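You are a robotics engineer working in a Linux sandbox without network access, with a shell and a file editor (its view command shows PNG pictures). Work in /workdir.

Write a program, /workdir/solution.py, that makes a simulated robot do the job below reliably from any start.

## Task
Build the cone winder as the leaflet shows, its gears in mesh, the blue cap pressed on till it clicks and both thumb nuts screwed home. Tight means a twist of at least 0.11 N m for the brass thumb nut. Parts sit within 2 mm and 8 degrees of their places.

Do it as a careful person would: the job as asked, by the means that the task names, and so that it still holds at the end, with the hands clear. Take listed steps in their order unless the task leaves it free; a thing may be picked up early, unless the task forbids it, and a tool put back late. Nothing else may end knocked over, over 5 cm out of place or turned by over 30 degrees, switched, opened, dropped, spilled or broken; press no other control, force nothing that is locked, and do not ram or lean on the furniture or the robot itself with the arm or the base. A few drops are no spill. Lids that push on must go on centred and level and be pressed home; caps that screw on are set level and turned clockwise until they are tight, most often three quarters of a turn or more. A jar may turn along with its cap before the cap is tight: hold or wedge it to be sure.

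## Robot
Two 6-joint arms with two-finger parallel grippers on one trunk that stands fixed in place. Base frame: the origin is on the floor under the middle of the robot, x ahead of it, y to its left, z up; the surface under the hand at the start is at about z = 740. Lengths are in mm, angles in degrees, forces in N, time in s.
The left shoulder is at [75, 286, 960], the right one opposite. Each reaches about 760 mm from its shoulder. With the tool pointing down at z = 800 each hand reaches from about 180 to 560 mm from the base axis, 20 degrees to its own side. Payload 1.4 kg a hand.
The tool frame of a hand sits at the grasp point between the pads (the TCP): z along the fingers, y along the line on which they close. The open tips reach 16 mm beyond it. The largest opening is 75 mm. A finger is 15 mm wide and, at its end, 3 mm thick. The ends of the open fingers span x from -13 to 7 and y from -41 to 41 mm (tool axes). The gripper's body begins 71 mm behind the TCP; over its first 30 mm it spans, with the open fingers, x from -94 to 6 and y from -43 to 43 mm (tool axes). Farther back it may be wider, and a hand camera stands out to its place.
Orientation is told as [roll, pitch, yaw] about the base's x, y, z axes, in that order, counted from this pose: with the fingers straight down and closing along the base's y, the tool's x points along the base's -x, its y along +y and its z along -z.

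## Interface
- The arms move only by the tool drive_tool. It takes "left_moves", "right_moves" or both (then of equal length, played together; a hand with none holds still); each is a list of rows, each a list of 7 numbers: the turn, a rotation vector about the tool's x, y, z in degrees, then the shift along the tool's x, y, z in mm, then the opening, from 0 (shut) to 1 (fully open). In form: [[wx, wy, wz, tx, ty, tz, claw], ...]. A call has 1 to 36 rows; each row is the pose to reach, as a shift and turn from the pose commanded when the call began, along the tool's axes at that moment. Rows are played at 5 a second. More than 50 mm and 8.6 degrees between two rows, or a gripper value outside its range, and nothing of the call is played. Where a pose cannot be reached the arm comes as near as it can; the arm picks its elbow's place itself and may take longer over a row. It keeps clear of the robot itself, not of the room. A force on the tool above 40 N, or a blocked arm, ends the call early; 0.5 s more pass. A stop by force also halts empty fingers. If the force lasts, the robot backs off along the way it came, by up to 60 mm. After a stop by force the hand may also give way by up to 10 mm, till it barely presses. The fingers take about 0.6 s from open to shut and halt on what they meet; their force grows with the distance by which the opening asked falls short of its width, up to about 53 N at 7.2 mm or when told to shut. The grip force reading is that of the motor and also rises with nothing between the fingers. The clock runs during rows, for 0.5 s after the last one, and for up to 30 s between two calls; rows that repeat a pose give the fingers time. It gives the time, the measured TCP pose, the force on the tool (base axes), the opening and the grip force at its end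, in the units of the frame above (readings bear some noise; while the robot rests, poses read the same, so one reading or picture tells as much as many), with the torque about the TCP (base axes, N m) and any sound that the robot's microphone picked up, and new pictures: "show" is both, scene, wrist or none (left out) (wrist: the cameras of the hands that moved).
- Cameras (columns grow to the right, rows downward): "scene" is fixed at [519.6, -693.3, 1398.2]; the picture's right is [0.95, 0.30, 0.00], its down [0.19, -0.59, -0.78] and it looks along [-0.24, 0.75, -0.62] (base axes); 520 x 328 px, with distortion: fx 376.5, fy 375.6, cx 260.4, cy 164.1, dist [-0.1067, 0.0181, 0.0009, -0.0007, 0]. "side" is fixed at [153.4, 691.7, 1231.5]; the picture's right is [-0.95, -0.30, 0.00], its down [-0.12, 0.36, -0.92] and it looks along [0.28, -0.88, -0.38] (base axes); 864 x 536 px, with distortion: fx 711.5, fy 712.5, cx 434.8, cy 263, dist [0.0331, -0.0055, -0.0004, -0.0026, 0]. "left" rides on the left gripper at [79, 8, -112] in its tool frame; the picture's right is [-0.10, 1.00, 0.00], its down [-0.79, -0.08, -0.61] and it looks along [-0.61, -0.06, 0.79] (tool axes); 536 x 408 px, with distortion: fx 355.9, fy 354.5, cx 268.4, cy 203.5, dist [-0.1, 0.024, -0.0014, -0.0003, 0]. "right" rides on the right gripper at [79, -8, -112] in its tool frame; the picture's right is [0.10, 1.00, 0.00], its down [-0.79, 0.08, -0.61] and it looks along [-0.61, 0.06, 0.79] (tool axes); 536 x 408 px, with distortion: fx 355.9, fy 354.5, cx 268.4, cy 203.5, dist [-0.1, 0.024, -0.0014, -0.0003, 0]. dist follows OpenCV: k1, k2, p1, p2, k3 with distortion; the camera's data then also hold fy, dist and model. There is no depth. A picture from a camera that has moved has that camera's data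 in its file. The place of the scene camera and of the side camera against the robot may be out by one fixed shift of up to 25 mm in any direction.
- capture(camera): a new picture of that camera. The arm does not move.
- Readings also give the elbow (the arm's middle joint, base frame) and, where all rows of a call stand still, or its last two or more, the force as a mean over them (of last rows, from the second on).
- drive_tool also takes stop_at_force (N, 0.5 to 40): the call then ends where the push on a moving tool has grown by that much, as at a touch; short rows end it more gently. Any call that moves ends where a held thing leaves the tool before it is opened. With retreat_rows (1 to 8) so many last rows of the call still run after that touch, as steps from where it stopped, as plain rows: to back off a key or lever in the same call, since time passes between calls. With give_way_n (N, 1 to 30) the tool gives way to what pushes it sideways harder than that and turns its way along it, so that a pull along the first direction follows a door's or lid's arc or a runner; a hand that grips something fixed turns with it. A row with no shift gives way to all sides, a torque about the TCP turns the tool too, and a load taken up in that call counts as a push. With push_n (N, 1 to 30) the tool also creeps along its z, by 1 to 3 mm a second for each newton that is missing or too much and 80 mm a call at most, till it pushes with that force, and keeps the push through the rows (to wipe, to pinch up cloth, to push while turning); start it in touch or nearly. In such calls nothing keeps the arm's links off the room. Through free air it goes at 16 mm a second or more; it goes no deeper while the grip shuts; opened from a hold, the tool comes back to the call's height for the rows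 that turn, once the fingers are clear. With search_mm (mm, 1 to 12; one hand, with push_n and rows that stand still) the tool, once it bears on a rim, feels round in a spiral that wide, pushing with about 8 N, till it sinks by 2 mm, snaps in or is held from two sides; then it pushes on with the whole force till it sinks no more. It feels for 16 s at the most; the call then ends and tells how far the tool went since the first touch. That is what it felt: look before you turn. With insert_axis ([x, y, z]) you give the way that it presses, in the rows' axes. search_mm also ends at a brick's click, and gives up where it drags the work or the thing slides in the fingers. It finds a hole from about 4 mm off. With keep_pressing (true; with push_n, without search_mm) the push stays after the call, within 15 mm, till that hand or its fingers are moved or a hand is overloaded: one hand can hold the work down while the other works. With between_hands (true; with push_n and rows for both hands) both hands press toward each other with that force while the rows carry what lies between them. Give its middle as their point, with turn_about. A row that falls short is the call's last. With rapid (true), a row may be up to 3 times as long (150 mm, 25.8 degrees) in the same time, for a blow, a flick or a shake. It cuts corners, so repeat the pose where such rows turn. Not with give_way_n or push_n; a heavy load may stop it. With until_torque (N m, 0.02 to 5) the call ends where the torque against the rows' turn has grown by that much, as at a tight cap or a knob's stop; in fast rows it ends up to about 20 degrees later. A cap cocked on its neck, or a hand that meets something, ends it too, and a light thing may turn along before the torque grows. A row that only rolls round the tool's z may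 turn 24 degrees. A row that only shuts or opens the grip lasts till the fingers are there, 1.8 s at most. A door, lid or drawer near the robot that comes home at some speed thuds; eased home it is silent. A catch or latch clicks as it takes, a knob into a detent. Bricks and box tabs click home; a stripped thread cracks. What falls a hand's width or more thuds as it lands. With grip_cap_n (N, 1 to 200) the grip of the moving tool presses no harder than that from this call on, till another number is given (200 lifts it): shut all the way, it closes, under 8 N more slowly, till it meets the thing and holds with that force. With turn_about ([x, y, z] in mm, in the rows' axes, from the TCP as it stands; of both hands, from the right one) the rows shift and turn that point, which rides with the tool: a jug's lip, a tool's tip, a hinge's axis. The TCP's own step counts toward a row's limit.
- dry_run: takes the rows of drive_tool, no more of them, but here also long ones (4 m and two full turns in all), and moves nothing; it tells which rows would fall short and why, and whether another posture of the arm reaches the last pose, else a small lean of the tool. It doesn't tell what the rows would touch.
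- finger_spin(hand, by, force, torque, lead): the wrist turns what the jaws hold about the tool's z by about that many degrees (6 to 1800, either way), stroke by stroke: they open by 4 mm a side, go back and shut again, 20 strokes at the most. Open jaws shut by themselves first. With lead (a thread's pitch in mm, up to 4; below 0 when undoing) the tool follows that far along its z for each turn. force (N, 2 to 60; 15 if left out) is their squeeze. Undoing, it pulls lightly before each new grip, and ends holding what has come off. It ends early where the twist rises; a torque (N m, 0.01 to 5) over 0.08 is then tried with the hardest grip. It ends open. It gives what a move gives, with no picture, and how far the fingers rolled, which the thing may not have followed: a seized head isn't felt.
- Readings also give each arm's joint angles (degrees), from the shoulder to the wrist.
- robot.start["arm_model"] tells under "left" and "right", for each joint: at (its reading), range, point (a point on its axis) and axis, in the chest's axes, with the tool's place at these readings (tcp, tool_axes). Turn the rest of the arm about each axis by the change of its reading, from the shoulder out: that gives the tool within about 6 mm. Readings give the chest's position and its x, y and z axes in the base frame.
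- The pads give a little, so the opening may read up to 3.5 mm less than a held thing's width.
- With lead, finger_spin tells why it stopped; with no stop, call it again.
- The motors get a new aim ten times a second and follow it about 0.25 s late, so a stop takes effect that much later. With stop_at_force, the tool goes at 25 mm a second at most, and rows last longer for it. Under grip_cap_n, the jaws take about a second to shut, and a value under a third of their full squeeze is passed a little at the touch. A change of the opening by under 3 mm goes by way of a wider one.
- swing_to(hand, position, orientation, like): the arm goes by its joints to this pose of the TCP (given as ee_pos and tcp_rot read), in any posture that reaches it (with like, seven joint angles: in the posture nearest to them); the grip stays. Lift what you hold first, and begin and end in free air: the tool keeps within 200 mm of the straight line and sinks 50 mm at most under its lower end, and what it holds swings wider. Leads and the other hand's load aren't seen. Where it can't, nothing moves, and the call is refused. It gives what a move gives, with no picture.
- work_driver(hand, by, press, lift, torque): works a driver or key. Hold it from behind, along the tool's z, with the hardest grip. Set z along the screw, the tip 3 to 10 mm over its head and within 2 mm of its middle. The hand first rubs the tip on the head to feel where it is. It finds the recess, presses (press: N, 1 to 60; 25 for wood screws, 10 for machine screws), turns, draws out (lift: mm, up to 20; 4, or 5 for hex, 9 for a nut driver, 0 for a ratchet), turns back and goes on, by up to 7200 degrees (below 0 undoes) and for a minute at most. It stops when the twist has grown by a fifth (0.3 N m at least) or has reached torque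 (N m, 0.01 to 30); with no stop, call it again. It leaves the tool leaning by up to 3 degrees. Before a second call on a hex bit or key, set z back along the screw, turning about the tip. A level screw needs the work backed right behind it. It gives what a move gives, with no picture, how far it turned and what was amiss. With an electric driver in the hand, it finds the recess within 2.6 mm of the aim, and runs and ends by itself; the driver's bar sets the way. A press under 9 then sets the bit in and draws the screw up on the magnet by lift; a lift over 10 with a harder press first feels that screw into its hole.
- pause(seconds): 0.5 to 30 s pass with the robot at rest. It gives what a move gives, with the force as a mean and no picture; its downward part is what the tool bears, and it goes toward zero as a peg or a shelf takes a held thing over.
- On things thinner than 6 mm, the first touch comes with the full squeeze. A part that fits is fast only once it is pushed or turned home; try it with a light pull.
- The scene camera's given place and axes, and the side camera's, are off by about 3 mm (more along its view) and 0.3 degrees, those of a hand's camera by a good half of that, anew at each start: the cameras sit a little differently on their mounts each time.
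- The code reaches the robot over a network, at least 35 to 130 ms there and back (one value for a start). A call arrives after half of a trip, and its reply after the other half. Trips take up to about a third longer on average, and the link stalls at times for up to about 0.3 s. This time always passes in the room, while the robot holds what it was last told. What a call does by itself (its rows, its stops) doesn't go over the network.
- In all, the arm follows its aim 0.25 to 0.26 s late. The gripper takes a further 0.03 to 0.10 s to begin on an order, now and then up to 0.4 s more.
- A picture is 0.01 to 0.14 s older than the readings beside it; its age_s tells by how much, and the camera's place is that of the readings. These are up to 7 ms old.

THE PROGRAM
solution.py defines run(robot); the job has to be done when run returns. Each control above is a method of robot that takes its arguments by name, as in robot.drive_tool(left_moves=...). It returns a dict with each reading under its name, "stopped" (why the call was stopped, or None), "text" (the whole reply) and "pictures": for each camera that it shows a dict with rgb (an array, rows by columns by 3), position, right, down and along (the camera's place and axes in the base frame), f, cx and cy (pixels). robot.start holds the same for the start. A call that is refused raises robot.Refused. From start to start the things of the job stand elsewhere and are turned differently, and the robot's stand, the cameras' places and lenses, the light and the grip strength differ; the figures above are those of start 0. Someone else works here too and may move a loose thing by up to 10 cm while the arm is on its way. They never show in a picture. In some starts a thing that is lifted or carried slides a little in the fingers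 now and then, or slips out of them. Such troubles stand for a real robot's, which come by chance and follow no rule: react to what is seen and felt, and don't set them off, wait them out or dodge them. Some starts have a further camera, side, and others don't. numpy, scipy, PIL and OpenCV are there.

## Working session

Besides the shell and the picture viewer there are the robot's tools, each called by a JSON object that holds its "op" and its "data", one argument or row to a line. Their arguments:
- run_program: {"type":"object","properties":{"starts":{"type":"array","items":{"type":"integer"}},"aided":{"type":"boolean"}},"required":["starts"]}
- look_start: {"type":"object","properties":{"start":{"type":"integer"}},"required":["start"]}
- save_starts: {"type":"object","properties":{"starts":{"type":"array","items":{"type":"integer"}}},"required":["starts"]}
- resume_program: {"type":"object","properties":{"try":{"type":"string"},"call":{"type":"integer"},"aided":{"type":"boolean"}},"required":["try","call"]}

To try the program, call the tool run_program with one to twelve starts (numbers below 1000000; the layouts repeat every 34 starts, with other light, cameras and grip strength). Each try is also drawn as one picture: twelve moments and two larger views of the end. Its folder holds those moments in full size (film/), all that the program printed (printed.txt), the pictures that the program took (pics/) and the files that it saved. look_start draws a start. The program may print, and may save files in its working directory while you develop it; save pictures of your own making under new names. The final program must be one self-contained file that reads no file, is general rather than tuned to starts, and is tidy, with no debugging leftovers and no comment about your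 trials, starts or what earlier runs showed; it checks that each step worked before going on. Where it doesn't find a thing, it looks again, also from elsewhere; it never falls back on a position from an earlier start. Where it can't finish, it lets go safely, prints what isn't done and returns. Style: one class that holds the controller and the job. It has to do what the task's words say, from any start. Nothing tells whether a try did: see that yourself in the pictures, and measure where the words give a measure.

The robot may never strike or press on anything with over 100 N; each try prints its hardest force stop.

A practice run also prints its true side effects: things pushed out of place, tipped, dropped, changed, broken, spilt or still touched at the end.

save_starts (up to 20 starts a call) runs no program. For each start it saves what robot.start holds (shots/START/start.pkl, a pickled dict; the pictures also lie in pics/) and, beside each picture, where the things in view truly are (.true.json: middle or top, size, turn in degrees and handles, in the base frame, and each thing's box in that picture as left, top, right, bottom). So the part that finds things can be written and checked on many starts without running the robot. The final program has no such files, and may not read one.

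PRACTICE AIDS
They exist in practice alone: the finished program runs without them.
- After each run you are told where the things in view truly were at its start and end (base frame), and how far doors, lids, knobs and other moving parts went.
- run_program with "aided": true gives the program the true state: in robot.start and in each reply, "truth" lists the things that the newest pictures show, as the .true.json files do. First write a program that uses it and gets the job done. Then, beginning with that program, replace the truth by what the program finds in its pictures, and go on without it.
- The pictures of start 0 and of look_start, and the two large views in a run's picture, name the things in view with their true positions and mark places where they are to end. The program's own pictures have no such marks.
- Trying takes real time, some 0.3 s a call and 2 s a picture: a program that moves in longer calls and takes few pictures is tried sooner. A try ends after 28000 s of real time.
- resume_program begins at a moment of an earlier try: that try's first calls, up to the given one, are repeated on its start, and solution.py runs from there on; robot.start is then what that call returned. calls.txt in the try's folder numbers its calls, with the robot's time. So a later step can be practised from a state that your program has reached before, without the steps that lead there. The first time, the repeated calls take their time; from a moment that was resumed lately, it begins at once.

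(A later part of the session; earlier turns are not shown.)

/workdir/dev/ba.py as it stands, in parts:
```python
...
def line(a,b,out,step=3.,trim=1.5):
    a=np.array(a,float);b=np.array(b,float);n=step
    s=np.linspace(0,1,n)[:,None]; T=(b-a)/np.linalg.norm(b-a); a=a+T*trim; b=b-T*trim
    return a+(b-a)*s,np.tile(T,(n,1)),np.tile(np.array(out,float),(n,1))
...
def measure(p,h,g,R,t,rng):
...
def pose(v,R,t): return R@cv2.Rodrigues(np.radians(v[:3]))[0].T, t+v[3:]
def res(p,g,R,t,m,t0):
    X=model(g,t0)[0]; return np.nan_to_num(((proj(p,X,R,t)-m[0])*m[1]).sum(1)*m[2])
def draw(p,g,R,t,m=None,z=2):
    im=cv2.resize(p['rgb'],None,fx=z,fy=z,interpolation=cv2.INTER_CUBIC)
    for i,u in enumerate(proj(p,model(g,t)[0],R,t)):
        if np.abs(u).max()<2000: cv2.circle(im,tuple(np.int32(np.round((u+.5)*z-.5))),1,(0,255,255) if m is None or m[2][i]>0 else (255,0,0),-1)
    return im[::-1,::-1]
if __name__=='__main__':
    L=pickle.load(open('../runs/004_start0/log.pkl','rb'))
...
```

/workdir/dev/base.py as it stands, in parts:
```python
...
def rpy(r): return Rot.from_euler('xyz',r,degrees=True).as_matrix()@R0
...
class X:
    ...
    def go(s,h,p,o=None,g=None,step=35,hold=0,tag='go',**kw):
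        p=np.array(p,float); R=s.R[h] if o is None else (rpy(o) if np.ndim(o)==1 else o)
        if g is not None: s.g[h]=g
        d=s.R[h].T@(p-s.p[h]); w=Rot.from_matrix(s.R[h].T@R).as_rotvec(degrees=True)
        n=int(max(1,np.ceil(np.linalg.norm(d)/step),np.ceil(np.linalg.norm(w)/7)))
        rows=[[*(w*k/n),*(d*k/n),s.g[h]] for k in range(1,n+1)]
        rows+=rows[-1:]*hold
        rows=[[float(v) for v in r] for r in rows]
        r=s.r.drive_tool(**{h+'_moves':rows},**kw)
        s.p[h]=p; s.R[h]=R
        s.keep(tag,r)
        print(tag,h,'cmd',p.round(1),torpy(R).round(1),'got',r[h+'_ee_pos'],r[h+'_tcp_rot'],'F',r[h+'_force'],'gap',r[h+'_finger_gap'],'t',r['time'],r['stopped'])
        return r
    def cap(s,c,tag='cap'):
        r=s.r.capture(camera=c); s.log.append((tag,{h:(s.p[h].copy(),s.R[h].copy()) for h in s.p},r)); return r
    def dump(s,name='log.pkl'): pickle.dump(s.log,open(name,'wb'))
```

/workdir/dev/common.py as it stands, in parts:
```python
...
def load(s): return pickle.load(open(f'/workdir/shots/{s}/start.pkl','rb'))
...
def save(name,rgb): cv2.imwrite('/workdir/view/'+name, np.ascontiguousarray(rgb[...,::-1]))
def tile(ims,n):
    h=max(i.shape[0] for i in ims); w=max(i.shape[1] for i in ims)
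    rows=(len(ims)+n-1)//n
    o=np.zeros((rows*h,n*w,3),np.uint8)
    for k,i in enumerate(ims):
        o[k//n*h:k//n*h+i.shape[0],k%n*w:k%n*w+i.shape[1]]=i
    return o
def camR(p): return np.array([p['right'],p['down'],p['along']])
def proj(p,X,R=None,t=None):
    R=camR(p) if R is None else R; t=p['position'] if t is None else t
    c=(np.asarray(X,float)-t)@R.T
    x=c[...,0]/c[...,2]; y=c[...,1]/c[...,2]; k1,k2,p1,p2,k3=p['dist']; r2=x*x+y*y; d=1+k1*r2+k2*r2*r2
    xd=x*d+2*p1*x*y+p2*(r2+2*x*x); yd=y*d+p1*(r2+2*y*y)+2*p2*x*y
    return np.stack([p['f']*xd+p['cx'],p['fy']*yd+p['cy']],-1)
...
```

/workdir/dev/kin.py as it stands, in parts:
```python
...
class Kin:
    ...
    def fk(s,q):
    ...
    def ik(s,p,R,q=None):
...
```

View /workdir/view/a.png

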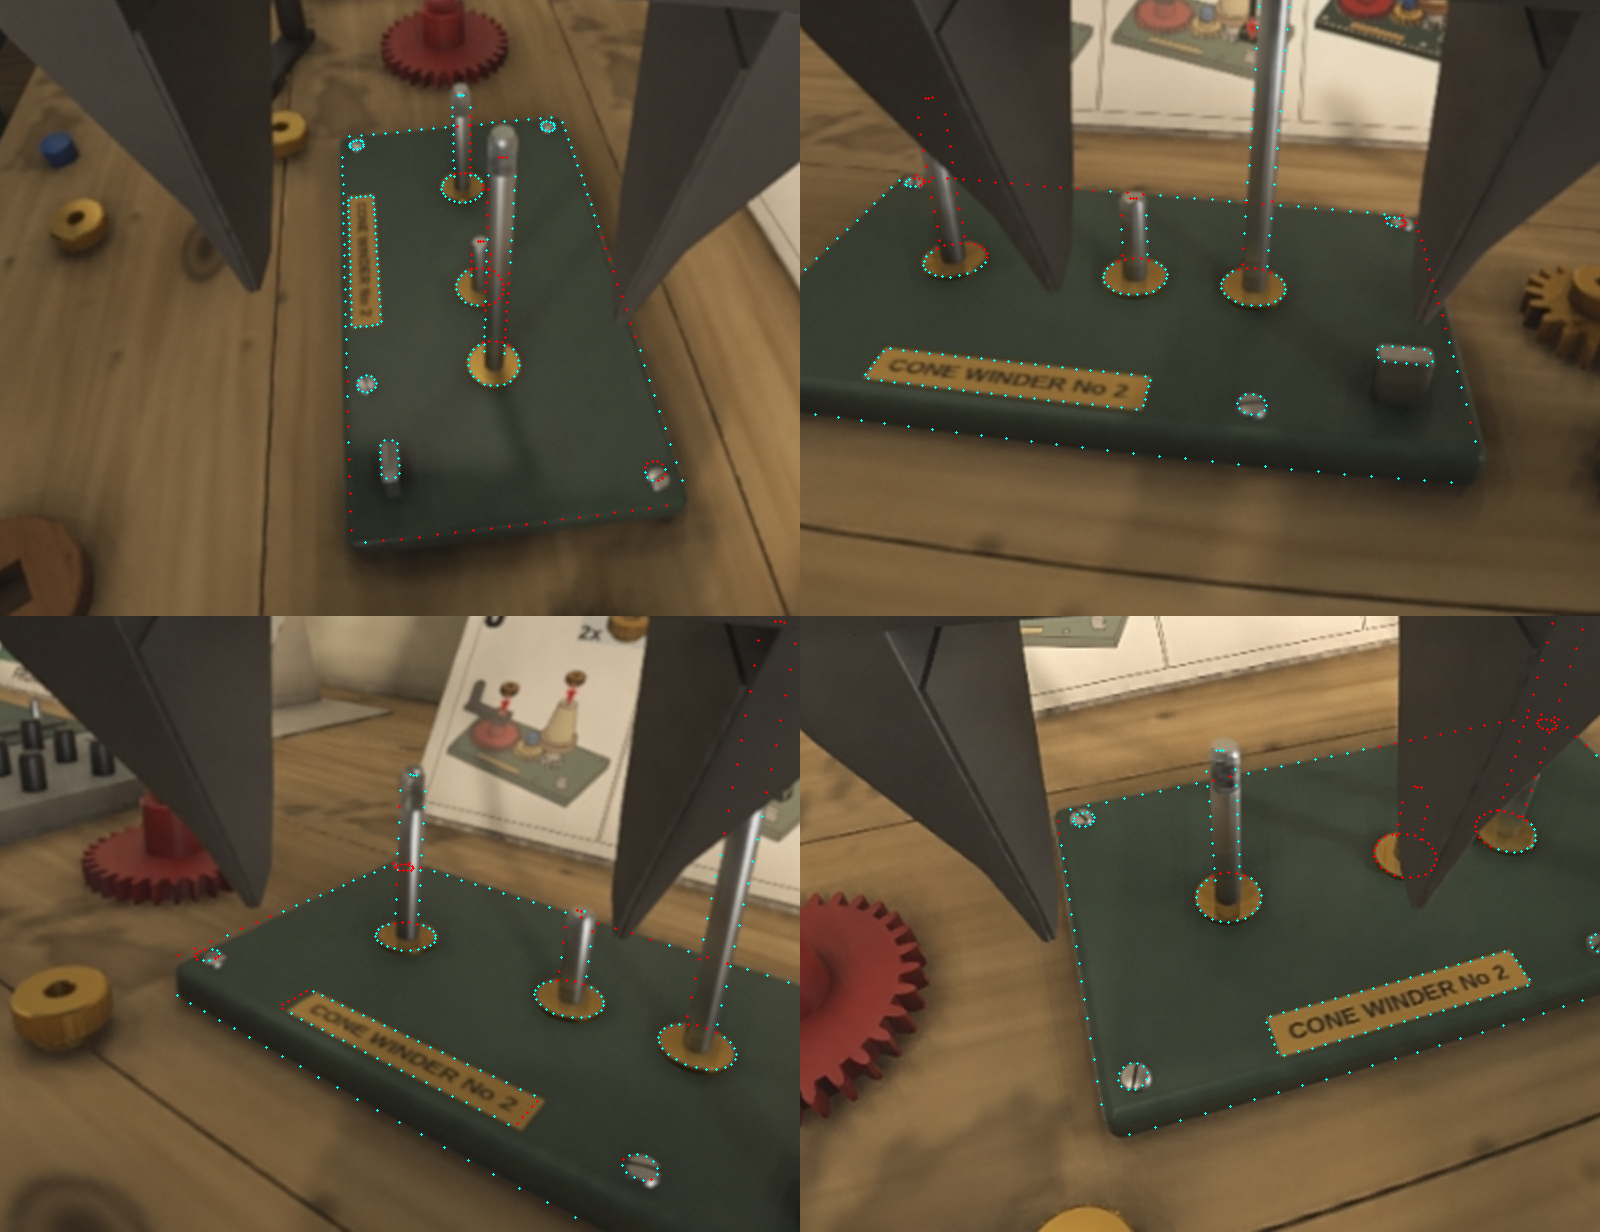

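```bash
cd /workdir/dev; cat > ba2.py <<'E'
from ba import *
import ba
L=pickle.load(open('../runs/004_start0/log.pkl','rb'))
V=[(list(r['pictures'])[0],list(r['pictures'].values())[0],r) for t,c,r in L if r['pictures']]
O=np.array([470,-30,752.])
g,poses=pickle.load(open('ba.pkl','rb')); g.update(h3=121,h1=61,h2=29,df=0.,dcx=0.,dcy=0.,dk=0.,dfy=0.)
def cam(p,g):
    q=dict(p); q['f']=p['f']+g['df']; q['fy']=p['fy']+g['df']+g['dfy']; q['cx']=p['cx']+g['dcx']; q['cy']=p['cy']+g['dcy']; q['dist']=p['dist']+np.array([g['dk']/100,0,0,0,0]); return q
import sys
for stage in (0,1):
  free=[k for k in g if k not in ('y1','y3','pzb') and (stage or k[0]!='d')]; nf=len(free)
  for rng in (6,5,4,3,3,2.5,2.5) if stage==0 else (2.5,2.5,2.5):
    M=[measure(cam(p,g),h,g,*poses[i],rng) for i,(h,p,r) in enumerate(V)]
    for it in range(3):
        H=np.eye(nf+6*len(V))*.01; b=np.zeros(len(H))
        for i,(h,p,r) in enumerate(V):
            R,t=poses[i]; e=res(cam(p,g),g,R,t,M[i],t); J=[]
            for k in free: gg=dict(g); gg[k]+=.01; J.append((res(cam(p,gg),gg,R,t,M[i],t)-e)/.01)
            for k in range(6): J.append((res(cam(p,g),g,*pose(np.eye(6)[k]*.01,R,t),M[i],t)-e)/.01)
            J=np.array(J).T; w=1/(1+(e/(rng/6))**2); ix=np.r_[:nf,nf+6*i:nf+6*i+6]
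            H[np.ix_(ix,ix)]+=J.T@(J*w[:,None]); b[ix]-=J.T@(w*e)
        x=np.linalg.solve(H,b)
        for k,d in zip(free,x): g[k]+=d
        poses=[pose(x[nf+6*i:][:6],*poses[i]) for i in range(len(V))]
  print({k:round(float(v),2) for k,v in g.items()})
  if stage==0: pickle.dump((g,poses),open('ba2.pkl','wb'))
  for i,(h,p,r) in enumerate(V):
    R,t=poses[i]; m=measure(cam(p,g),h,g,R,t,2.5); e=res(cam(p,g),g,R,t,m,t)[m[2]>0]
    D=R.T@camR(p); tcp=t+O+D@(np.array(r[h+'_ee_pos'])-p['position'])
    if stage==0: print(i,h,(m[2]>0).sum(),'%.2f'%np.median(np.abs(e)),np.degrees(cv2.Rodrigues(D)[0].ravel()),t+O-p['position'],tcp-r[h+'_ee_pos'])
save('a.png',tile([draw(cam(V[i][1],g),g,*poses[i],measure(cam(V[i][1],g),V[i][0],g,*poses[i],2.5))[200:,100:900] for i in (9,12,14,25)],2))
E
time python3 ba2.py
```

```text
{'y1': 53.5, 'y2': -7.34, 'y3': -45.5, 'x2': 0.08, 'wr': 10.15, 'wz': 1.62, 'lx0': -55.37, 'lx1': -43.04, 'ly0': -20.63, 'ly1': 55.18, 'px': 59.76, 'py0': -107.69, 'py1': 102.19, 'sx': 50.25, 'sy0': -98.62, 'sy1': 92.61, 'sym': -48.39, 'sr': 3.79, 'sz': 0.5, 'h1': 61.0, 'h2': 30.76, 'h3': 121.49, 'r': 3.93, 'tx': -42.24, 'ty': -86.44, 'tw': 7.03, 'td': 3.0, 'th': 15.44, 'pz': -2.35, 'pzb': -12.0, 'df': 0.0, 'dcx': 0.0, 'dcy': 0.0, 'dk': 0.0, 'dfy': 0.0}
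0 right 260 0.08 [-0.34  1.62 -1.15] [ 9.13 -6.49  3.94] [ 6.12 -8.75  1.63]
1 right 272 0.08 [-0.25  1.86 -1.34] [ 9.22 -8.94  3.52] [  6.62 -10.97   1.19]
2 right 267 0.09 [-0.21  2.23 -0.64] [ 6.32 -9.26  2.51] [  3.31 -10.32  -0.18]
3 right 199 0.11 [-0.17  2.15 -0.66] [ 6.58 -8.76  2.08] [  3.59 -10.27  -2.11]
4 right 195 0.12 [-0.23  1.91 -0.71] [ 7.5  -6.06  2.84] [ 4.19 -7.67 -0.44]
5 right 219 0.11 [-0.26  2.04 -0.63] [ 6.31 -7.81  3.1 ] [ 3.31 -9.23 -0.25]
6 right 111 0.10 [-0.3   2.1  -0.32] [ 4.95 -8.95  2.37] [ 2.29 -9.89 -1.34]
7 right 45 0.08 [-0.16  2.3  -0.05] [  5.38 -10.85   2.83] [  2.61 -11.13  -1.3 ]
8 right 243 0.12 [ 0.06  2.17 -0.69] [ 5.89 -9.45  1.38] [ 3.27 -9.84 -0.06]
9 right 278 0.15 [ 0.18  2.2  -1.04] [  7.17 -10.85  -0.09] [  4.8  -10.65  -0.08]
10 right 221 0.08 [ 0.24  2.08 -0.55] [ 5.73 -7.43  3.16] [ 2.39 -7.9  -0.07]
11 right 207 0.08 [ 0.27  2.25 -0.72] [ 6.22 -9.66  3.37] [  3.07 -10.51  -0.48]
12 right 255 0.09 [-0.23  2.22 -0.5 ] [  5.94 -10.1    1.24] [  3.23 -11.41  -3.35]
13 right 209 0.09 [-0.47  2.18 -0.45] [  6.84 -10.47   1.32] [  4.26 -11.97  -3.27]
14 right 270 0.12 [-0.63  2.31  0.06] [  4.32 -11.6   -0.76] [  2.24 -12.03  -5.9 ]
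15 right 285 0.13 [-0.41  2.31  0.33] [  3.18 -10.78  -0.71] [  1.28 -10.36  -5.95]
16 right 277 0.09 [-0.    1.9  -0.49] [ 5.21 -8.07  3.18] [ 2.33 -8.84  0.23]
17 left 257 0.07 [-0.17  0.86 -0.64] [6.33 3.17 1.96] [4.52 1.96 0.81]
18 left 247 0.08 [-0.19  0.67 -0.62] [6.86 2.85 0.6 ] [5.05 1.79 0.01]
19 left 285 0.09 [ 0.31  0.7  -0.67] [6.47 3.69 0.21] [ 4.42  3.5  -0.94]
20 left 215 0.06 [ 0.47  1.16 -0.88] [4.29 3.12 0.77] [ 2.5   2.1  -1.54]
21 left 167 0.08 [ 0.32  1.26 -1.08] [2.12 0.33 1.3 ] [ 0.87 -1.26 -0.93]
22 left 205 0.12 [ 0.37  0.76 -1.18] [4.35 2.39 0.26] [ 2.27  0.97 -1.3 ]
23 left 140 0.10 [ 0.68  0.61 -1.2 ] [3.74 3.05 0.03] [ 1.62  1.84 -1.78]
24 left 266 0.15 [-0.11  0.39 -0.71] [ 6.94  3.26 -0.74] [ 5.16  2.74 -0.75]
25 left 224 0.08 [ 0.11  1.12 -0.8 ] [5.79 3.93 0.55] [ 3.47  2.85 -1.28]
26 left 198 0.11 [ 0.54  1.09 -0.94] [ 4.8   5.48 -0.57] [ 2.65  4.42 -3.04]
27 left 276 0.13 [ 0.93  0.78 -1.06] [ 4.56  5.95 -1.56] [ 2.55  4.82 -4.15]
28 left 244 0.08 [ 0.19  0.8  -1.02] [3.57 1.79 2.21] [1.46 0.57 0.87]
{'y1': 53.5, 'y2': -7.33, 'y3': -45.5, 'x2': 0.08, 'wr': 10.15, 'wz': 1.62, 'lx0': -55.35, 'lx1': -43.03, 'ly0': -20.64, 'ly1': 55.16, 'px': 59.74, 'py0': -107.74, 'py1': 102.13, 'sx': 50.24, 'sy0': -98.65, 'sy1': 92.57, 'sym': -48.4, 'sr': 3.8, 'sz': 0.52, 'h1': 60.92, 'h2': 30.73, 'h3': 121.39, 'r': 3.94, 'tx': -42.25, 'ty': -86.47, 'tw': 7.04, 'td': 3.0, 'th': 15.46, 'pz': -2.32, 'pzb': -12.0, 'df': -0.27, 'dcx': -1.08, 'dcy': -0.59, 'dk': 0.08, 'dfy': 0.2}
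real	0m29.487s
user	0m29.128s
sys	0m0.470s
```

```bash
cd /workdir/dev; cat > cal.py <<'E'
from ba import *
L=pickle.load(open('../runs/004_start0/log.pkl','rb'))
V=[(list(r['pictures'])[0],list(r['pictures'].values())[0],r,c) for t,c,r in L if r['pictures']]
g,poses=pickle.load(open('ba2.pkl','rb')); d=load(0)
def orth(R): u,_,vt=np.linalg.svd(R); return u@vt
def grav(K,q):
    p,R,J=K.fk(q)
    # joint points
    Rm=K.C.copy(); t=K.c.copy(); P=[];A=[]
    for i in range(6):
        pp=Rm@K.pt[i]+t; a=Rm@K.ax[i]; P.append(pp);A.append(a); D=cv2.Rodrigues(a*np.radians(q[i]-K.at[i]))[0]; Rm=D@Rm; t=D@(t-pp)+pp
    com=[P[0],(P[1]+P[2])/2,(P[2]+P[3])/2,P[4],P[5],p+R@[-35,0,-110]]; m=[0,1.2,1.,.45,.4,.7]
    return np.array([sum(A[j]@np.cross(com[k]-P[j],[0,0,-9.81*m[k]]) for k in range(j,6)) for j in range(6)])/1000
for name,use in (('off',0),('off+sag',1),('off+sag+dir',2),('off+sag+dir+scale',3)):
  for h in ('right','left'):
    K=Kin(d,h); D=[]
    for i,(hh,p,r,c) in enumerate(V):
        if hh!=h: continue
        qr=np.array(r[h+'_joint angles'])[[0,1,3,4,5,6]]; pr=np.array(r[h+'_ee_pos']); Rr=rpy(r[h+'_tcp_rot'])
        q=K.ik(pr,Rr,qr); qc=K.ik(*c[h],qr)
        D.append((q,grav(K,q),qc-q,Rr.T@(p['position']-pr),Rr.T@orth(camR(p)).T,poses[i]))
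    ct=np.mean([x[3] for x in D],0); cR=orth(np.mean([x[4] for x in D],0))
    def err(x):
        out=[]
        for q,tau,dq,_,_,(R,t) in D:
            p,Rt,_=K.fk(q+x[:6]+(use>0)*x[6:12]*tau+(use>1)*x[12:18]*np.tanh(dq/.15))
            Rc=Rt@cR@cv2.Rodrigues(np.radians(x[18:21]))[0]; pc=p+Rt@(ct+x[21:24])
            Dm=R.T@Rc.T
            tt=t*(1+x[27]*(use>2)/100)
            out.append(np.r_[np.degrees(cv2.Rodrigues(Dm)[0].ravel()),tt+x[24:27]+(470,-30,752)+Dm@(p-pc)-p])
        return np.array(out)
    f=lambda x:np.r_[(err(x)/[.1,.1,.1,.3,.3,.3]).ravel(),x[:6]/2,x[6:12]/.5,x[12:18]/.3,x[18:21]/.17,x[21:24]/1.7,x[24:27]/(10,10,.5),x[27]]
    x=least_squares(f,np.zeros(28),loss='soft_l1').x; e=err(x)
    print(name,h,'rms',np.sqrt((e**2).mean(0)),'\n  off',x[:6],'sag',x[6:12],'dir',x[12:18],'\n  cam',x[18:24],'base',x[24:])
    if use==3: print(ct,'\n',cR.round(5).tolist()); print(np.c_[e,[x[1] for x in D]])
E
time python3 cal.py
```

```text
off right rms [0.14 0.19 0.24 0.86 0.81 0.65] 
  off [-0.09 -0.07  0.66  1.5  -1.06  0.72] sag [-0. -0. -0.  0.  0. -0.] dir [-0. -0. -0. -0. -0. -0.] 
  cam [-0.17 -0.06 -0.06  0.31  1.09 -3.67] base [-13.59   7.78   2.13   0.  ]
off left rms [0.15 0.17 0.18 1.11 0.98 0.74] 
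  off [-0.21 -0.15  0.8   0.02 -0.81 -1.09] sag [ 0.  0. -0.  0.  0.  0.] dir [ 0.  0. -0.  0. -0. -0.] 
  cam [ 0.09  0.27  0.16  2.19  0.14 -2.59] base [-8.38  1.56  0.55  0.  ]
off+sag right rms [0.11 0.11 0.23 0.76 0.82 0.51] 
  off [-0.    0.15  0.84  1.48 -0.91  0.82] sag [-0.   -0.   -0.13  0.8   0.21 -0.  ] dir [-0.  0.  0.  0. -0.  0.] 
  cam [-0.25  0.04  0.02  0.58  0.82 -0.91] base [-12.73   8.69   0.19   0.  ]
off+sag left rms [0.11 0.14 0.18 0.96 1.15 0.57] 
  off [-0.02  0.55 -0.02  0.21 -0.78 -0.88] sag [ 0.   -0.02 -0.04  0.76  0.23  0.  ] dir [ 0.  0.  0. -0. -0.  0.] 
  cam [ 0.08  0.25  0.17  2.2  -0.06 -1.68] base [-7.85 -1.14  0.25  0.  ]
off+sag+dir right rms [0.09 0.08 0.15 0.3  0.38 0.54] 
  off [-0.32 -0.06  0.67  1.41 -0.88  0.56] sag [ 0.    0.01 -0.09  0.86  0.19  0.  ] dir [-0.21 -0.02  0.01  0.02 -0.11 -0.06] 
  cam [-0.25  0.11  0.07  1.41  0.41 -1.18] base [-12.33   6.13   0.26   0.  ]
off+sag+dir left rms [0.07 0.06 0.09 0.64 0.32 0.32] 
  off [-0.53  0.54  0.55  0.35 -0.84 -1.43] sag [ 0.   -0.01 -0.15  0.37  0.26  0.01] dir [-0.23 -0.05  0.03 -0.06 -0.13  0.01] 
  cam [-0.04  0.18  0.15  1.24 -0.19 -2.09] base [-3.91  2.58  0.19  0.  ]
off+sag+dir+scale right rms [0.09 0.08 0.15 0.31 0.37 0.54] 
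  off [-0.31 -0.12  0.85  1.41 -0.88  0.57] sag [-0.    0.02 -0.12  0.86  0.22 -0.  ] dir [-0.21 -0.03  0.01  0.02 -0.11 -0.06] 
  cam [-0.25  0.11  0.07  1.57  0.44 -1.41] base [-12.44   6.18   0.25   0.14]
[  79.93   -7.95 -112.02] 
 [[0.09831, -0.78734, -0.60864], [0.99516, 0.07818, 0.05961], [0.00065, -0.61155, 0.79121]]
[[-0.16 -0.07 -0.21  0.17  0.39  0.1   0.   11.23  5.22  0.15  0.03 -0.  ]
 [ 0.02  0.05 -0.29  0.14  0.2  -0.19  0.   11.55  5.18  0.12  0.01  0.  ]
 [-0.02  0.15 -0.07  0.01 -0.35 -0.15  0.   10.55  5.42  0.38  0.    0.  ]
 [-0.05  0.05  0.02 -0.65  0.42  0.03  0.   10.5   5.6   0.57 -0.07  0.  ]
 [-0.15 -0.07 -0.12  0.1   0.81 -0.07  0.   11.71  5.45  0.4  -0.06 -0.  ]
 [-0.02  0.02 -0.02  0.02 -0.11  0.05  0.   12.23  5.4   0.4  -0.01  0.  ]
 [-0.08 -0.08  0.06 -0.21 -0.12  0.75  0.   12.02  5.71  0.64 -0.01  0.  ]
 [-0.12 -0.04  0.33 -0.26 -0.29  1.53  0.   12.17  5.86  0.79 -0.   -0.  ]
 [-0.02 -0.    0.03 -0.19  0.64  0.    0.   10.75  5.41  0.36  0.01 -0.  ]
 [-0.06 -0.02 -0.13  0.07  0.15 -0.01  0.   10.47  5.27  0.22 -0.01 -0.  ]
 [ 0.03  0.02  0.01  0.14 -0.31 -0.11  0.   10.2   5.09  0.38 -0.01 -0.  ]
 [ 0.11  0.01 -0.02  0.29 -0.37  0.24  0.    9.68  4.89  0.53 -0.02 -0.  ]
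 [ 0.03  0.02  0.06 -0.01 -0.15 -0.54  0.    9.12  5.01  0.67 -0.09  0.  ]
 [-0.06  0.1   0.1   0.07 -0.22 -0.87  0.    9.81  5.    0.67 -0.1  -0.  ]
 [ 0.06 -0.03  0.21  0.16 -0.48 -0.69  0.    8.78  5.15  1.02 -0.04  0.  ]
 [ 0.08 -0.2   0.2   0.08  0.29  0.63  0.    6.82  5.11  1.1  -0.07 -0.  ]
 [ 0.15 -0.06 -0.05 -0.91  0.13  0.02  0.    9.01  5.47  0.4  -0.01  0.  ]]
off+sag+dir+scale left rms [0.07 0.06 0.09 0.59 0.39 0.26] 
  off [-0.55  0.71  0.07  0.3  -0.83 -1.44] sag [ 0.   -0.01 -0.08  0.39  0.24  0.  ] dir [-0.23 -0.04  0.02 -0.06 -0.13  0.01] 
  cam [-0.04  0.17  0.15  0.78 -0.21 -1.72] base [-3.55  2.63  0.23 -0.39]
[  78.44    7.43 -113.08] 
 [[-0.09657, -0.78689, -0.6095], [0.99533, -0.0758, -0.05984], [0.00089, -0.61243, 0.79053]]
[[ 0.04 -0.01  0.    0.07  0.15  0.27  0.   11.17  5.19  0.12  0.04  0.  ]
 [ 0.02 -0.05  0.09  0.03 -0.24 -0.1   0.   11.48  5.19  0.12  0.01 -0.  ]
 [ 0.11 -0.02  0.08 -0.13  0.03  0.15  0.   11.26  5.45  0.38  0.    0.  ]
 [ 0.04 -0.03 -0.09 -0.52 -0.64 -0.08  0.   11.22  5.61  0.54 -0.07  0.  ]
 [ 0.06  0.05  0.08 -0.04 -0.1  -0.09  0.   11.79  5.52  0.46 -0.1  -0.  ]
 [-0.1   0.03 -0.    0.21  0.08 -0.39  0.   12.02  5.58  0.53 -0.03  0.  ]
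 [-0.01 -0.09 -0.03 -0.16  0.27  0.55  0.   11.82  5.85  0.78 -0.02  0.  ]
 [ 0.04 -0.15  0.03 -0.16 -0.25  0.09  0.   11.51  5.34  0.29 -0.01  0.  ]
 [-0.05  0.05 -0.03  0.76  0.04 -0.25  0.   11.13  5.21  0.35 -0.01 -0.  ]
 [-0.09  0.06 -0.08  1.04  0.46 -0.19  0.    9.74  4.95  0.74 -0.05 -0.  ]
 [-0.09 -0.04 -0.24  0.19  0.81 -0.17  0.    9.56  5.26  0.99 -0.05 -0.  ]
 [ 0.05  0.04  0.02 -1.46 -0.55  0.35  0.    9.04  5.45  0.38 -0.01  0.  ]]
real	0m21.781s
user	0m21.777s
sys	0m0.078s
```

```bash
cd /workdir; sed -i 's/^        print(tag,h/        if 0: print(tag,h/' dev/base.py; cat dev/base.py > solution.py; cat >> solution.py <<'E'
def run(robot):
    x=X(robot)
    T={t['name']+('2' if t['centre'][0]==275 else ''):np.array(t['centre']) for t in robot.start['truth']}
    x.go('left',[280,330,1000],[0,0,0])
    x.go('right',[430,-30,930],[0,-45,0])
    for g in (1,.66,.33,0.):
        x.go('right',[430,-30,930],[0,-45,0],g=g,hold=5,show='both',tag='fing')
    x.go('right',[400,-150,930],[0,-10,0],g=1)
    def look(h,name,views):
        for yaw,pit,dz,back in views:
            c=T[name]; d=np.array([np.cos(np.radians(yaw)),np.sin(np.radians(yaw)),0])
            p=np.r_[c[:2],c[2]+dz]-d*back+((-4,9,0) if h=='right' else (-3,-2,0))
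            x.go(h,np.r_[x.p[h][:2],900]); x.go(h,np.r_[p[:2],900],[0,pit,yaw]); x.go(h,p,hold=1,show='wrist',tag=name)
    look('right','small gear wheel',[(0,0,25,0),(20,-30,20,0)])
    look('right','brass gear wheel',[(30,0,35,-5),(20,-25,30,0)])
    look('right','cone plate',[(0,0,20,0),(20,-25,25,0)])
    look('right','winding cone',[(0,0,25,0),(0,-30,10,0)])
    look('right','yarn guide',[(-34,0,35,0),(-34,-35,10,0),(50,-30,10,0)])
    x.go('right',np.r_[x.p['right'][:2],900]); x.go('right',[280,-400,950],[0,0,0])
    x.go('left',[430,30,930],[0,-45,0])
    for g in (1,.66,.33,0.):
        x.go('left',[430,30,930],[0,-45,0],g=g,hold=5,show='both',tag='fing')
    x.go('left',[400,150,930],[0,-10,0],g=1)
    look('left','large gear wheel',[(0,0,20,0),(-10,-30,25,0)])
    look('left','crank handle',[(-25,0,40,0),(-25,-30,35,0),(50,-10,35,0)])
    look('left','brass thumb nut2',[(-30,0,18,0),(-30,-30,22,0)])
    look('left','blue cap',[(-30,0,18,0),(-30,-30,22,0)])
    x.go('left',np.r_[x.p['left'][:2],900])
    # fingers seen from the side by the other hand
    x.go('left',[330,120,900],[0,0,0],g=.4)
    x.go('right',[330,-90,900],[0,-45,80],hold=2,show='wrist',tag='side')
    x.go('right',[330,-20,890],[0,-55,80],hold=2,show='wrist',tag='side')
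    x.cap('side')
    x.dump()
E
```

```text
(no output)
```

{"op": "run_program", "data": {
  "starts": [0],
  "aided": true
}}

```text
start 0: the program ran to its end; ended at 130 s after 80 calls; force stops 0; side effects: none; picture: runs/005_start0/film.png
truly, at the start (base frame, mm): large gear wheel middle [471.0, 161.0, 763.0], turned -103.0 degrees; brass gear wheel middle [479.0, -189.0, 749.0], turned -75.0 degrees; small gear wheel middle [411.0, -185.0, 762.0], turned -79.0 degrees; crank handle middle [365.0, 159.0, 766.0], turned -115.0 degrees; cone plate middle [288.0, -140.0, 746.0], turned -59.0 degrees; winding cone middle [353.0, -243.0, 770.0], turned -81.0 degrees; yarn guide middle [451.0, -284.0, 787.0], turned -124.0 degrees; brass thumb nut middle [374.0, 85.0, 747.0], turned -90.0 degrees; brass thumb nut middle [275.0, 32.0, 747.0], turned -57.0 degrees; blue cap middle [246.0, 96.0, 747.0], turned -71.0 degrees; black peg middle [380.0, 265.0, 761.0], turned -90.0 degrees; black peg middle [420.0, 265.0, 761.0], turned -90.0 degrees; black peg middle [380.0, 305.0, 761.0], turned -90.0 degrees; black peg middle [460.0, 265.0, 761.0], turned -90.0 degrees; black peg middle [420.0, 305.0, 761.0], turned -90.0 degrees; black peg middle [380.0, 345.0, 761.0], turned -90.0 degrees
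truly, at the end (base frame, mm): large gear wheel middle [471.0, 161.0, 763.0], turned -103.0 degrees; brass gear wheel middle [479.0, -189.0, 749.0], turned -75.0 degrees; small gear wheel middle [411.0, -185.0, 762.0], turned -79.0 degrees; crank handle middle [365.0, 159.0, 766.0], turned -115.0 degrees; cone plate middle [288.0, -140.0, 746.0], turned -59.0 degrees; winding cone middle [353.0, -243.0, 770.0], turned -81.0 degrees; yarn guide middle [451.0, -284.0, 787.0], turned -124.0 degrees; brass thumb nut middle [374.0, 85.0, 747.0], turned -90.0 degrees; brass thumb nut middle [275.0, 32.0, 747.0], turned -57.0 degrees; blue cap middle [246.0, 96.0, 747.0], turned -71.0 degrees; black peg middle [380.0, 265.0, 761.0], turned -90.0 degrees; black peg middle [420.0, 265.0, 761.0], turned -90.0 degrees; black peg middle [380.0, 305.0, 761.0], turned -90.0 degrees; black peg middle [460.0, 265.0, 761.0], turned -90.0 degrees; black peg middle [420.0, 305.0, 761.0], turned -90.0 degrees; black peg middle [500.0, 265.0, 761.0], turned -90.0 degrees
```

```bash
cd /workdir/dev; python3 -c "
from common import *
L=pickle.load(open('../runs/005_start0/log.pkl','rb'))
ims=[]
for t,c,r in L:
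    if r['pictures'] and t not in('fing','side','cap'):
        im=list(r['pictures'].values())[0]['rgb'][::-1,::-1][130:370,150:390]
        im=np.clip(255*(im/255.)**.75*1.1,0,255).astype(np.uint8)
        ims.append(cv2.resize(im,None,fx=1.66,fy=1.66,interpolation=cv2.INTER_CUBIC))
save('a.png',tile(ims[:12],4)); save('b.png',tile(ims[12:],4))
ims=[list(r['pictures'].values())[-1]['rgb'][::-1,::-1] for t,c,r in L if t=='side']+[r['pictures']['right']['rgb'][::-1,::-1] for t,c,r in L if t=='fing' and 'right' in r['pictures']]
save('c.png',tile(ims,3))
"
```

```text
(no output)
```

View /workdir/view/a.png

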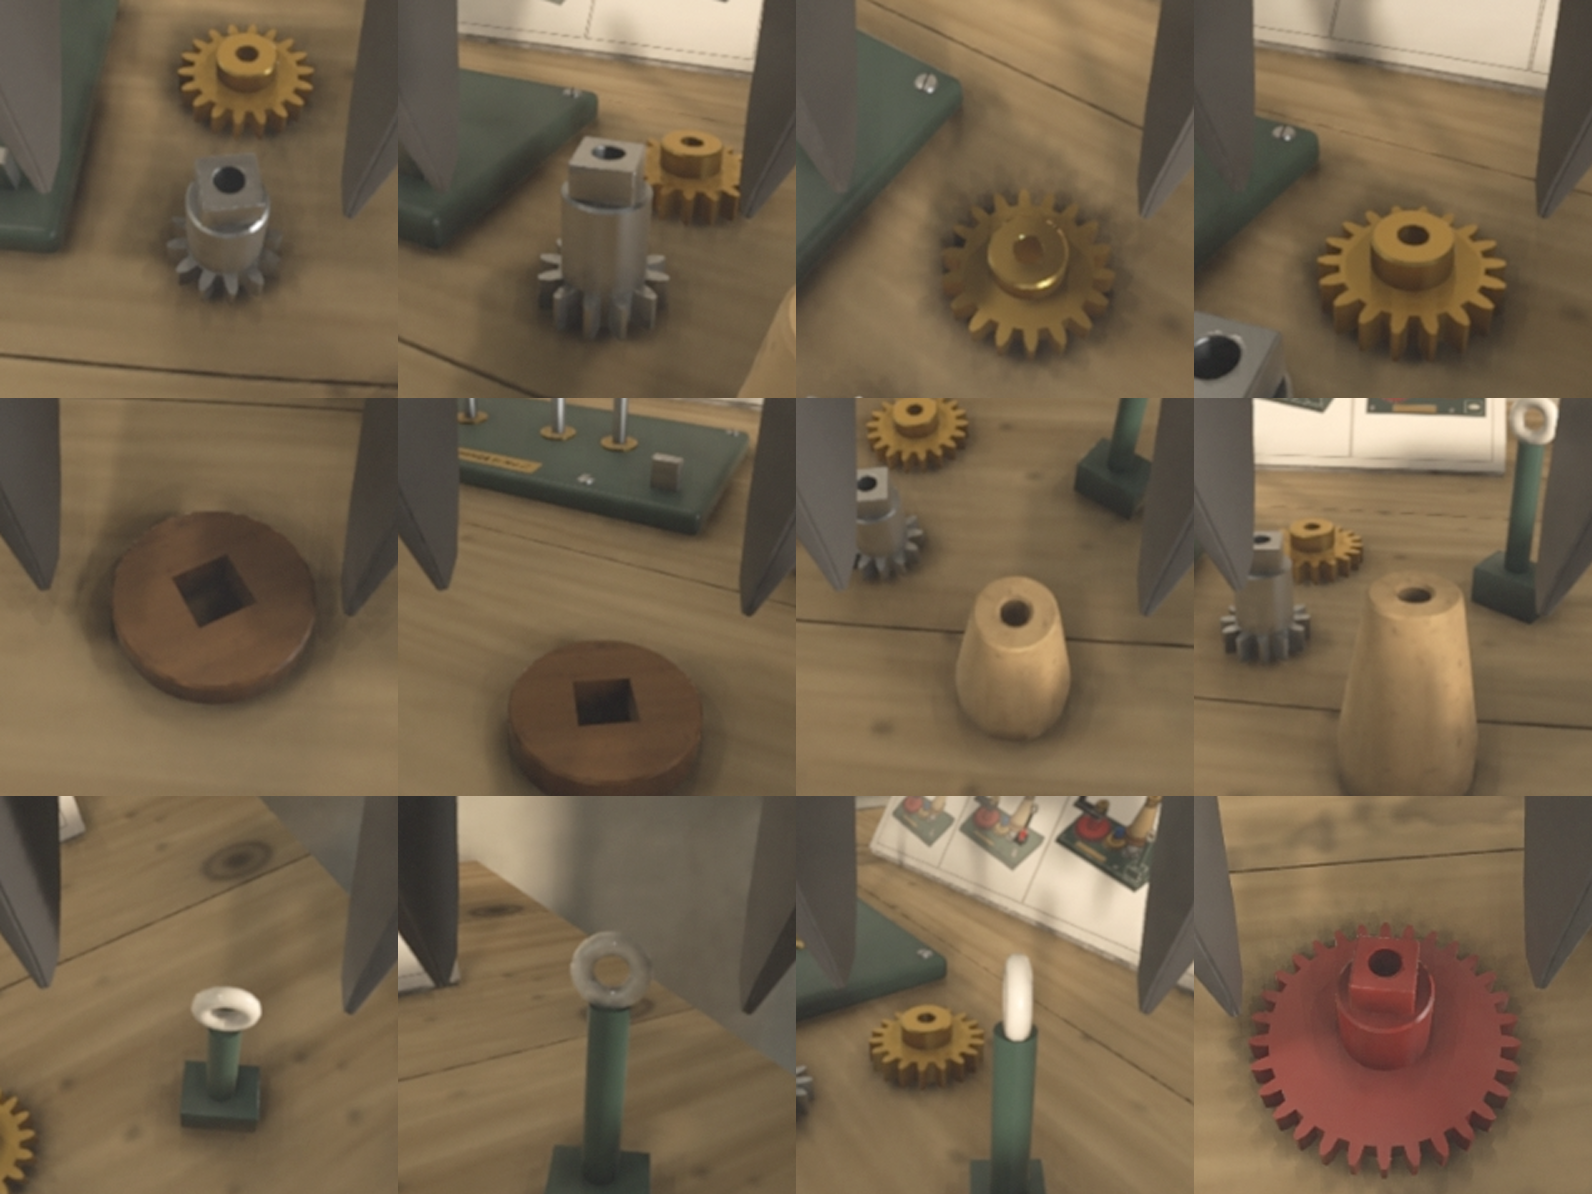

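View /workdir/view/b.png

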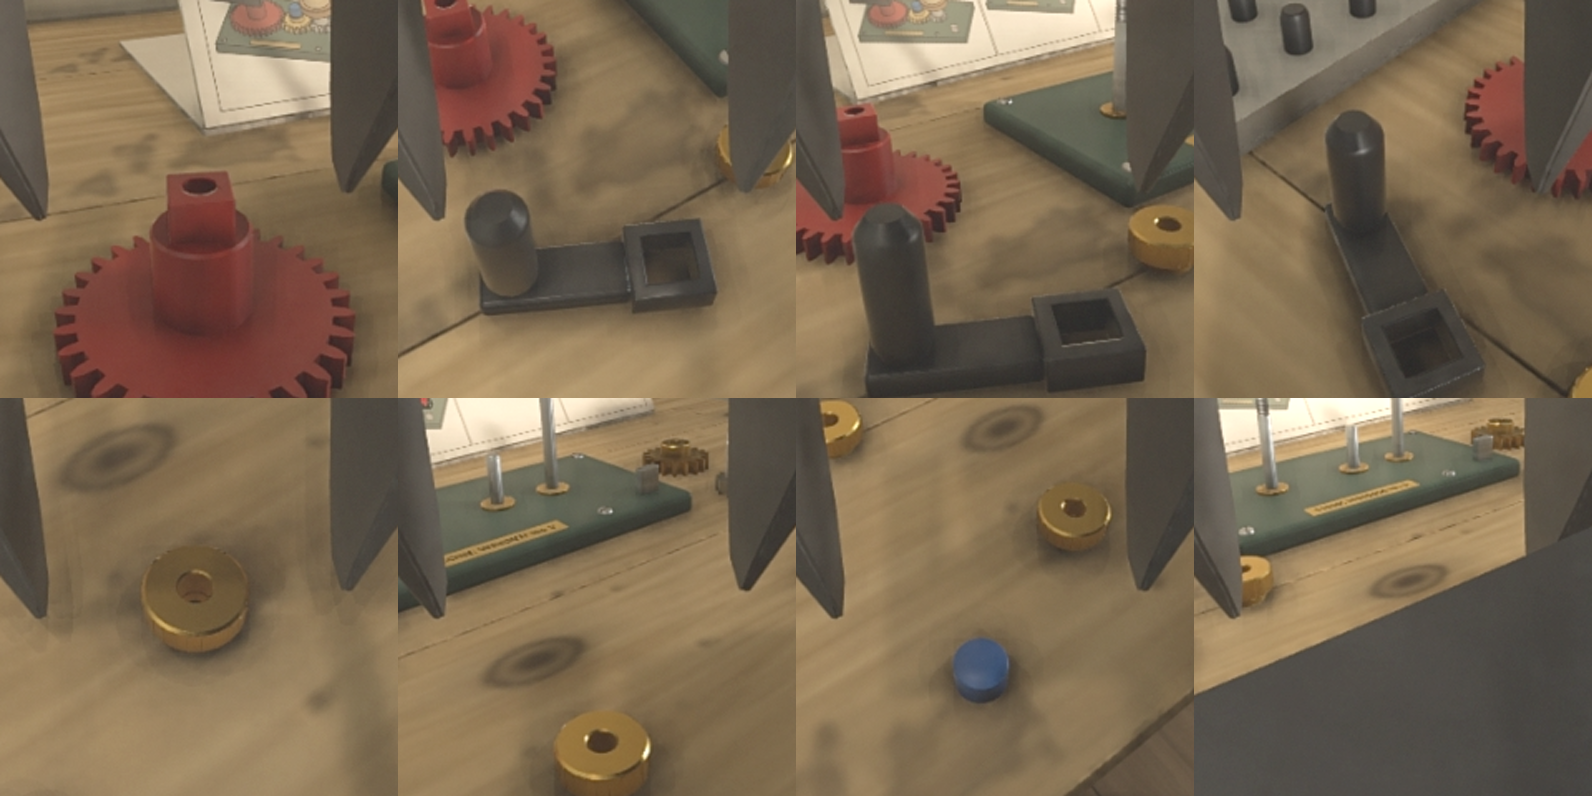

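View /workdir/view/c.png

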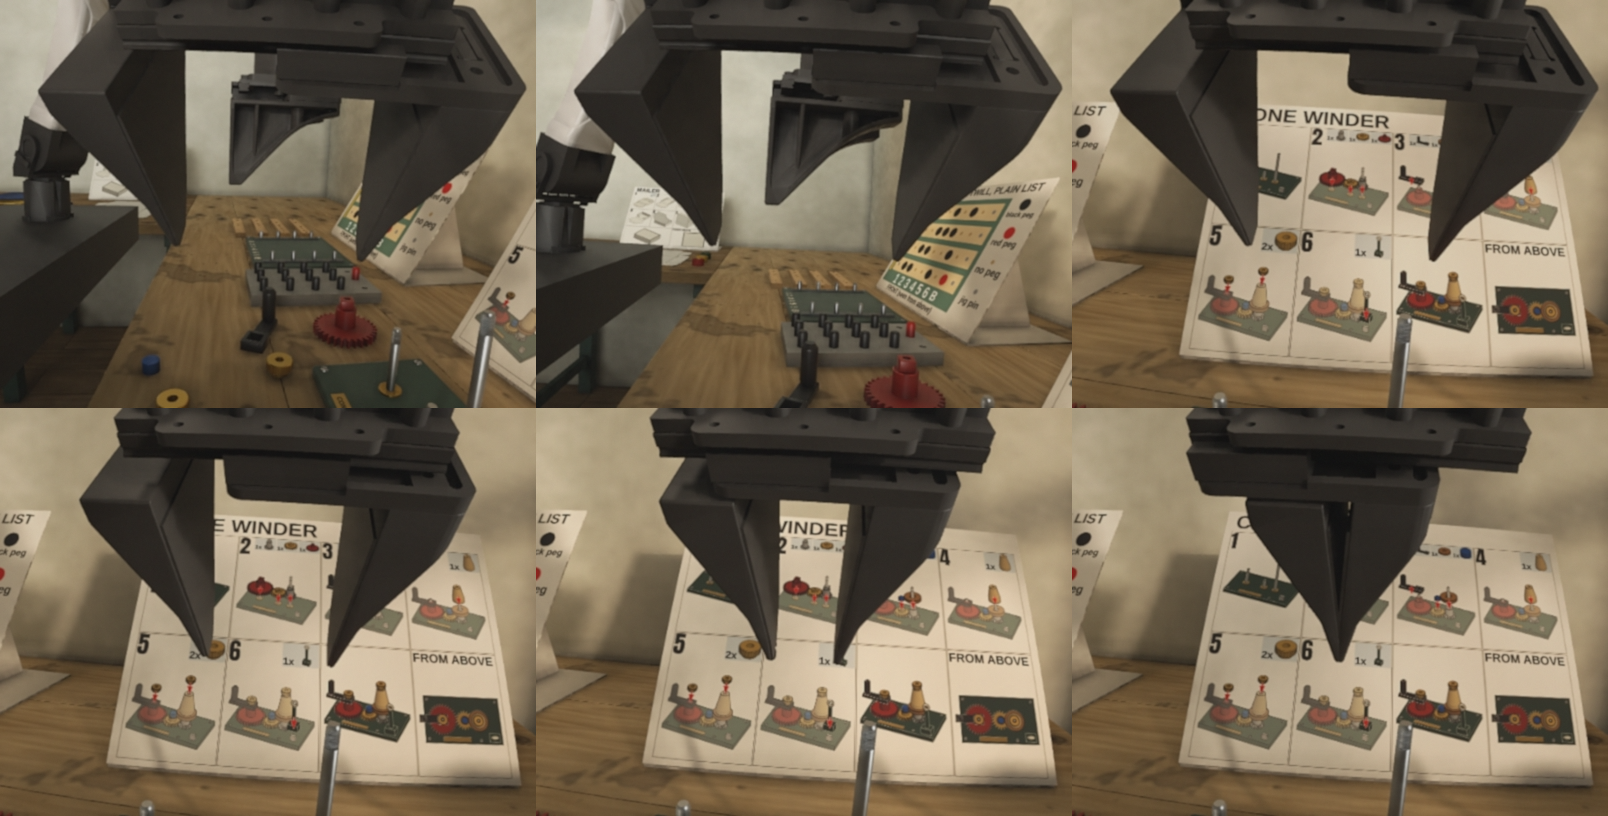

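```bash
cd /workdir/dev; cat > calq.py <<'E'
# true camera poses for start 0 from the fitted arm model
from ba import *
def orth(R): u,_,vt=np.linalg.svd(R); return u@vt
src=open('cal.py').read(); exec(src[src.index('def grav'):src.index('for name,use')])
d0=load(0)
def fitcal():
    L=pickle.load(open('../runs/004_start0/log.pkl','rb'))
    V=[(list(r['pictures'])[0],list(r['pictures'].values())[0],r,c) for t,c,r in L if r['pictures']]
    g,poses=pickle.load(open('ba2.pkl','rb')); D={'left':[],'right':[]}; K={h:Kin(d0,h) for h in D}
    for i,(h,p,r,c) in enumerate(V): D[h].append(state(K[h],h,p,r,c)+(poses[i],))
    def f(x):
        o=[(x[48:51]-(-2.8*0,0,0))/(10,10,.3)]
        for j,h in enumerate(D):
            y=x[24*j:24*j+24]
            for s in D[h]:
                Rc,pc,p,_=true(K[h],y,s); R,t=s[-1]; Dm=R.T@Rc
                o.append(np.r_[np.degrees(cv2.Rodrigues(Dm)[0].ravel())/.1,(t+x[48:51]+(470,-30,752)+Dm@(p-pc)-p)/.3])
            o.append(y/np.r_[[1.]*6,[.5]*6,[.3]*6,[.17]*3,[1.7]*3])
        return np.concatenate(o)
    x=least_squares(f,np.zeros(51),loss='soft_l1').x; print(x); pickle.dump(x,open('cal0.pkl','wb'))
def state(K,h,p,r,c):
    qr=np.array(r[h+'_joint angles'])[[0,1,3,4,5,6]]; pr=np.array(r[h+'_ee_pos']); Rr=rpy(r[h+'_tcp_rot'])
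    q=K.ik(pr,Rr,qr); qc=K.ik(*c[h],qr)
    return (q,grav(K,q),qc-q,Rr.T@(p['position']-pr),Rr.T@orth(camR(p)).T)
def true(K,x,s):
    q,tau,dq,ct,cR=s[:5]
    p,Rt,_=K.fk(q+x[:6]+x[6:12]*tau+x[12:18]*np.tanh(dq/.15))
    return (Rt@cR@cv2.Rodrigues(np.radians(x[18:21]))[0]).T,p+Rt@(ct+x[21:24]),p,Rt
def truecam(h,p,r,c):
    x=pickle.load(open('cal0.pkl','rb')); K=Kin(d0,h); j=['left','right'].index(h)
    return true(K,x[24*j:24*j+24],state(K,h,p,r,c))
if __name__=='__main__':
    fitcal()
    L=pickle.load(open('../runs/005_start0/log.pkl','rb'))
    t,c,r=[l for l in L if l[0]=='side'][1]; p=r['pictures']['right']; R,pc,_,_=truecam('right',p,r,c)
    _,_,pl,Rl=truecam('left',d0['pictures']['left'],r,c); print(pl,r['left_finger_gap'])
    s=.125; xs=np.arange(30,-110,-s); zs=np.arange(-100,30,s); X,Z=np.meshgrid(xs,zs)
    uv=proj(p,np.stack([X,X*0-r['left_finger_gap']/2-2,Z],-1)@Rl.T+pl,R,pc).astype(np.float32)
    im=cv2.remap(p['rgb'],uv[...,0],uv[...,1],cv2.INTER_CUBIC); im=np.clip(255*(im/255.)**.55,0,255).astype(np.uint8)
    for x in range(-100,30,10): cv2.line(im,(int((30-x)/s),0),(int((30-x)/s),2000),(255,0,0)); cv2.putText(im,str(x),(int((30-x)/s),12),0,.45,(255,255,0))
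    for z in range(-90,30,10): cv2.line(im,(0,int((z+100)/s)),(2000,int((z+100)/s)),(255,0,0)); cv2.putText(im,str(z),(0,int((z+100)/s)),0,.45,(255,255,0))
    save('a.png',im)
E
python3 calq.py
```

```text
[ -0.03  -0.9    1.15   0.24  -0.82  -0.92   0.     0.     0.02   0.58   0.4   -0.    -0.2    0.01   0.08  -0.02  -0.15   0.01  -0.17   0.22   0.2    1.99   0.14   1.26  -0.77   0.11   0.27   1.36
  -0.89   0.11  -0.    -0.    -0.03   0.84   0.12  -0.    -0.23  -0.     0.04   0.03  -0.1   -0.08  -0.09   0.16   0.13   1.87  -0.31  -1.33 -10.22   2.54   0.51]
[320.97 123.28 944.59] 30.1
```

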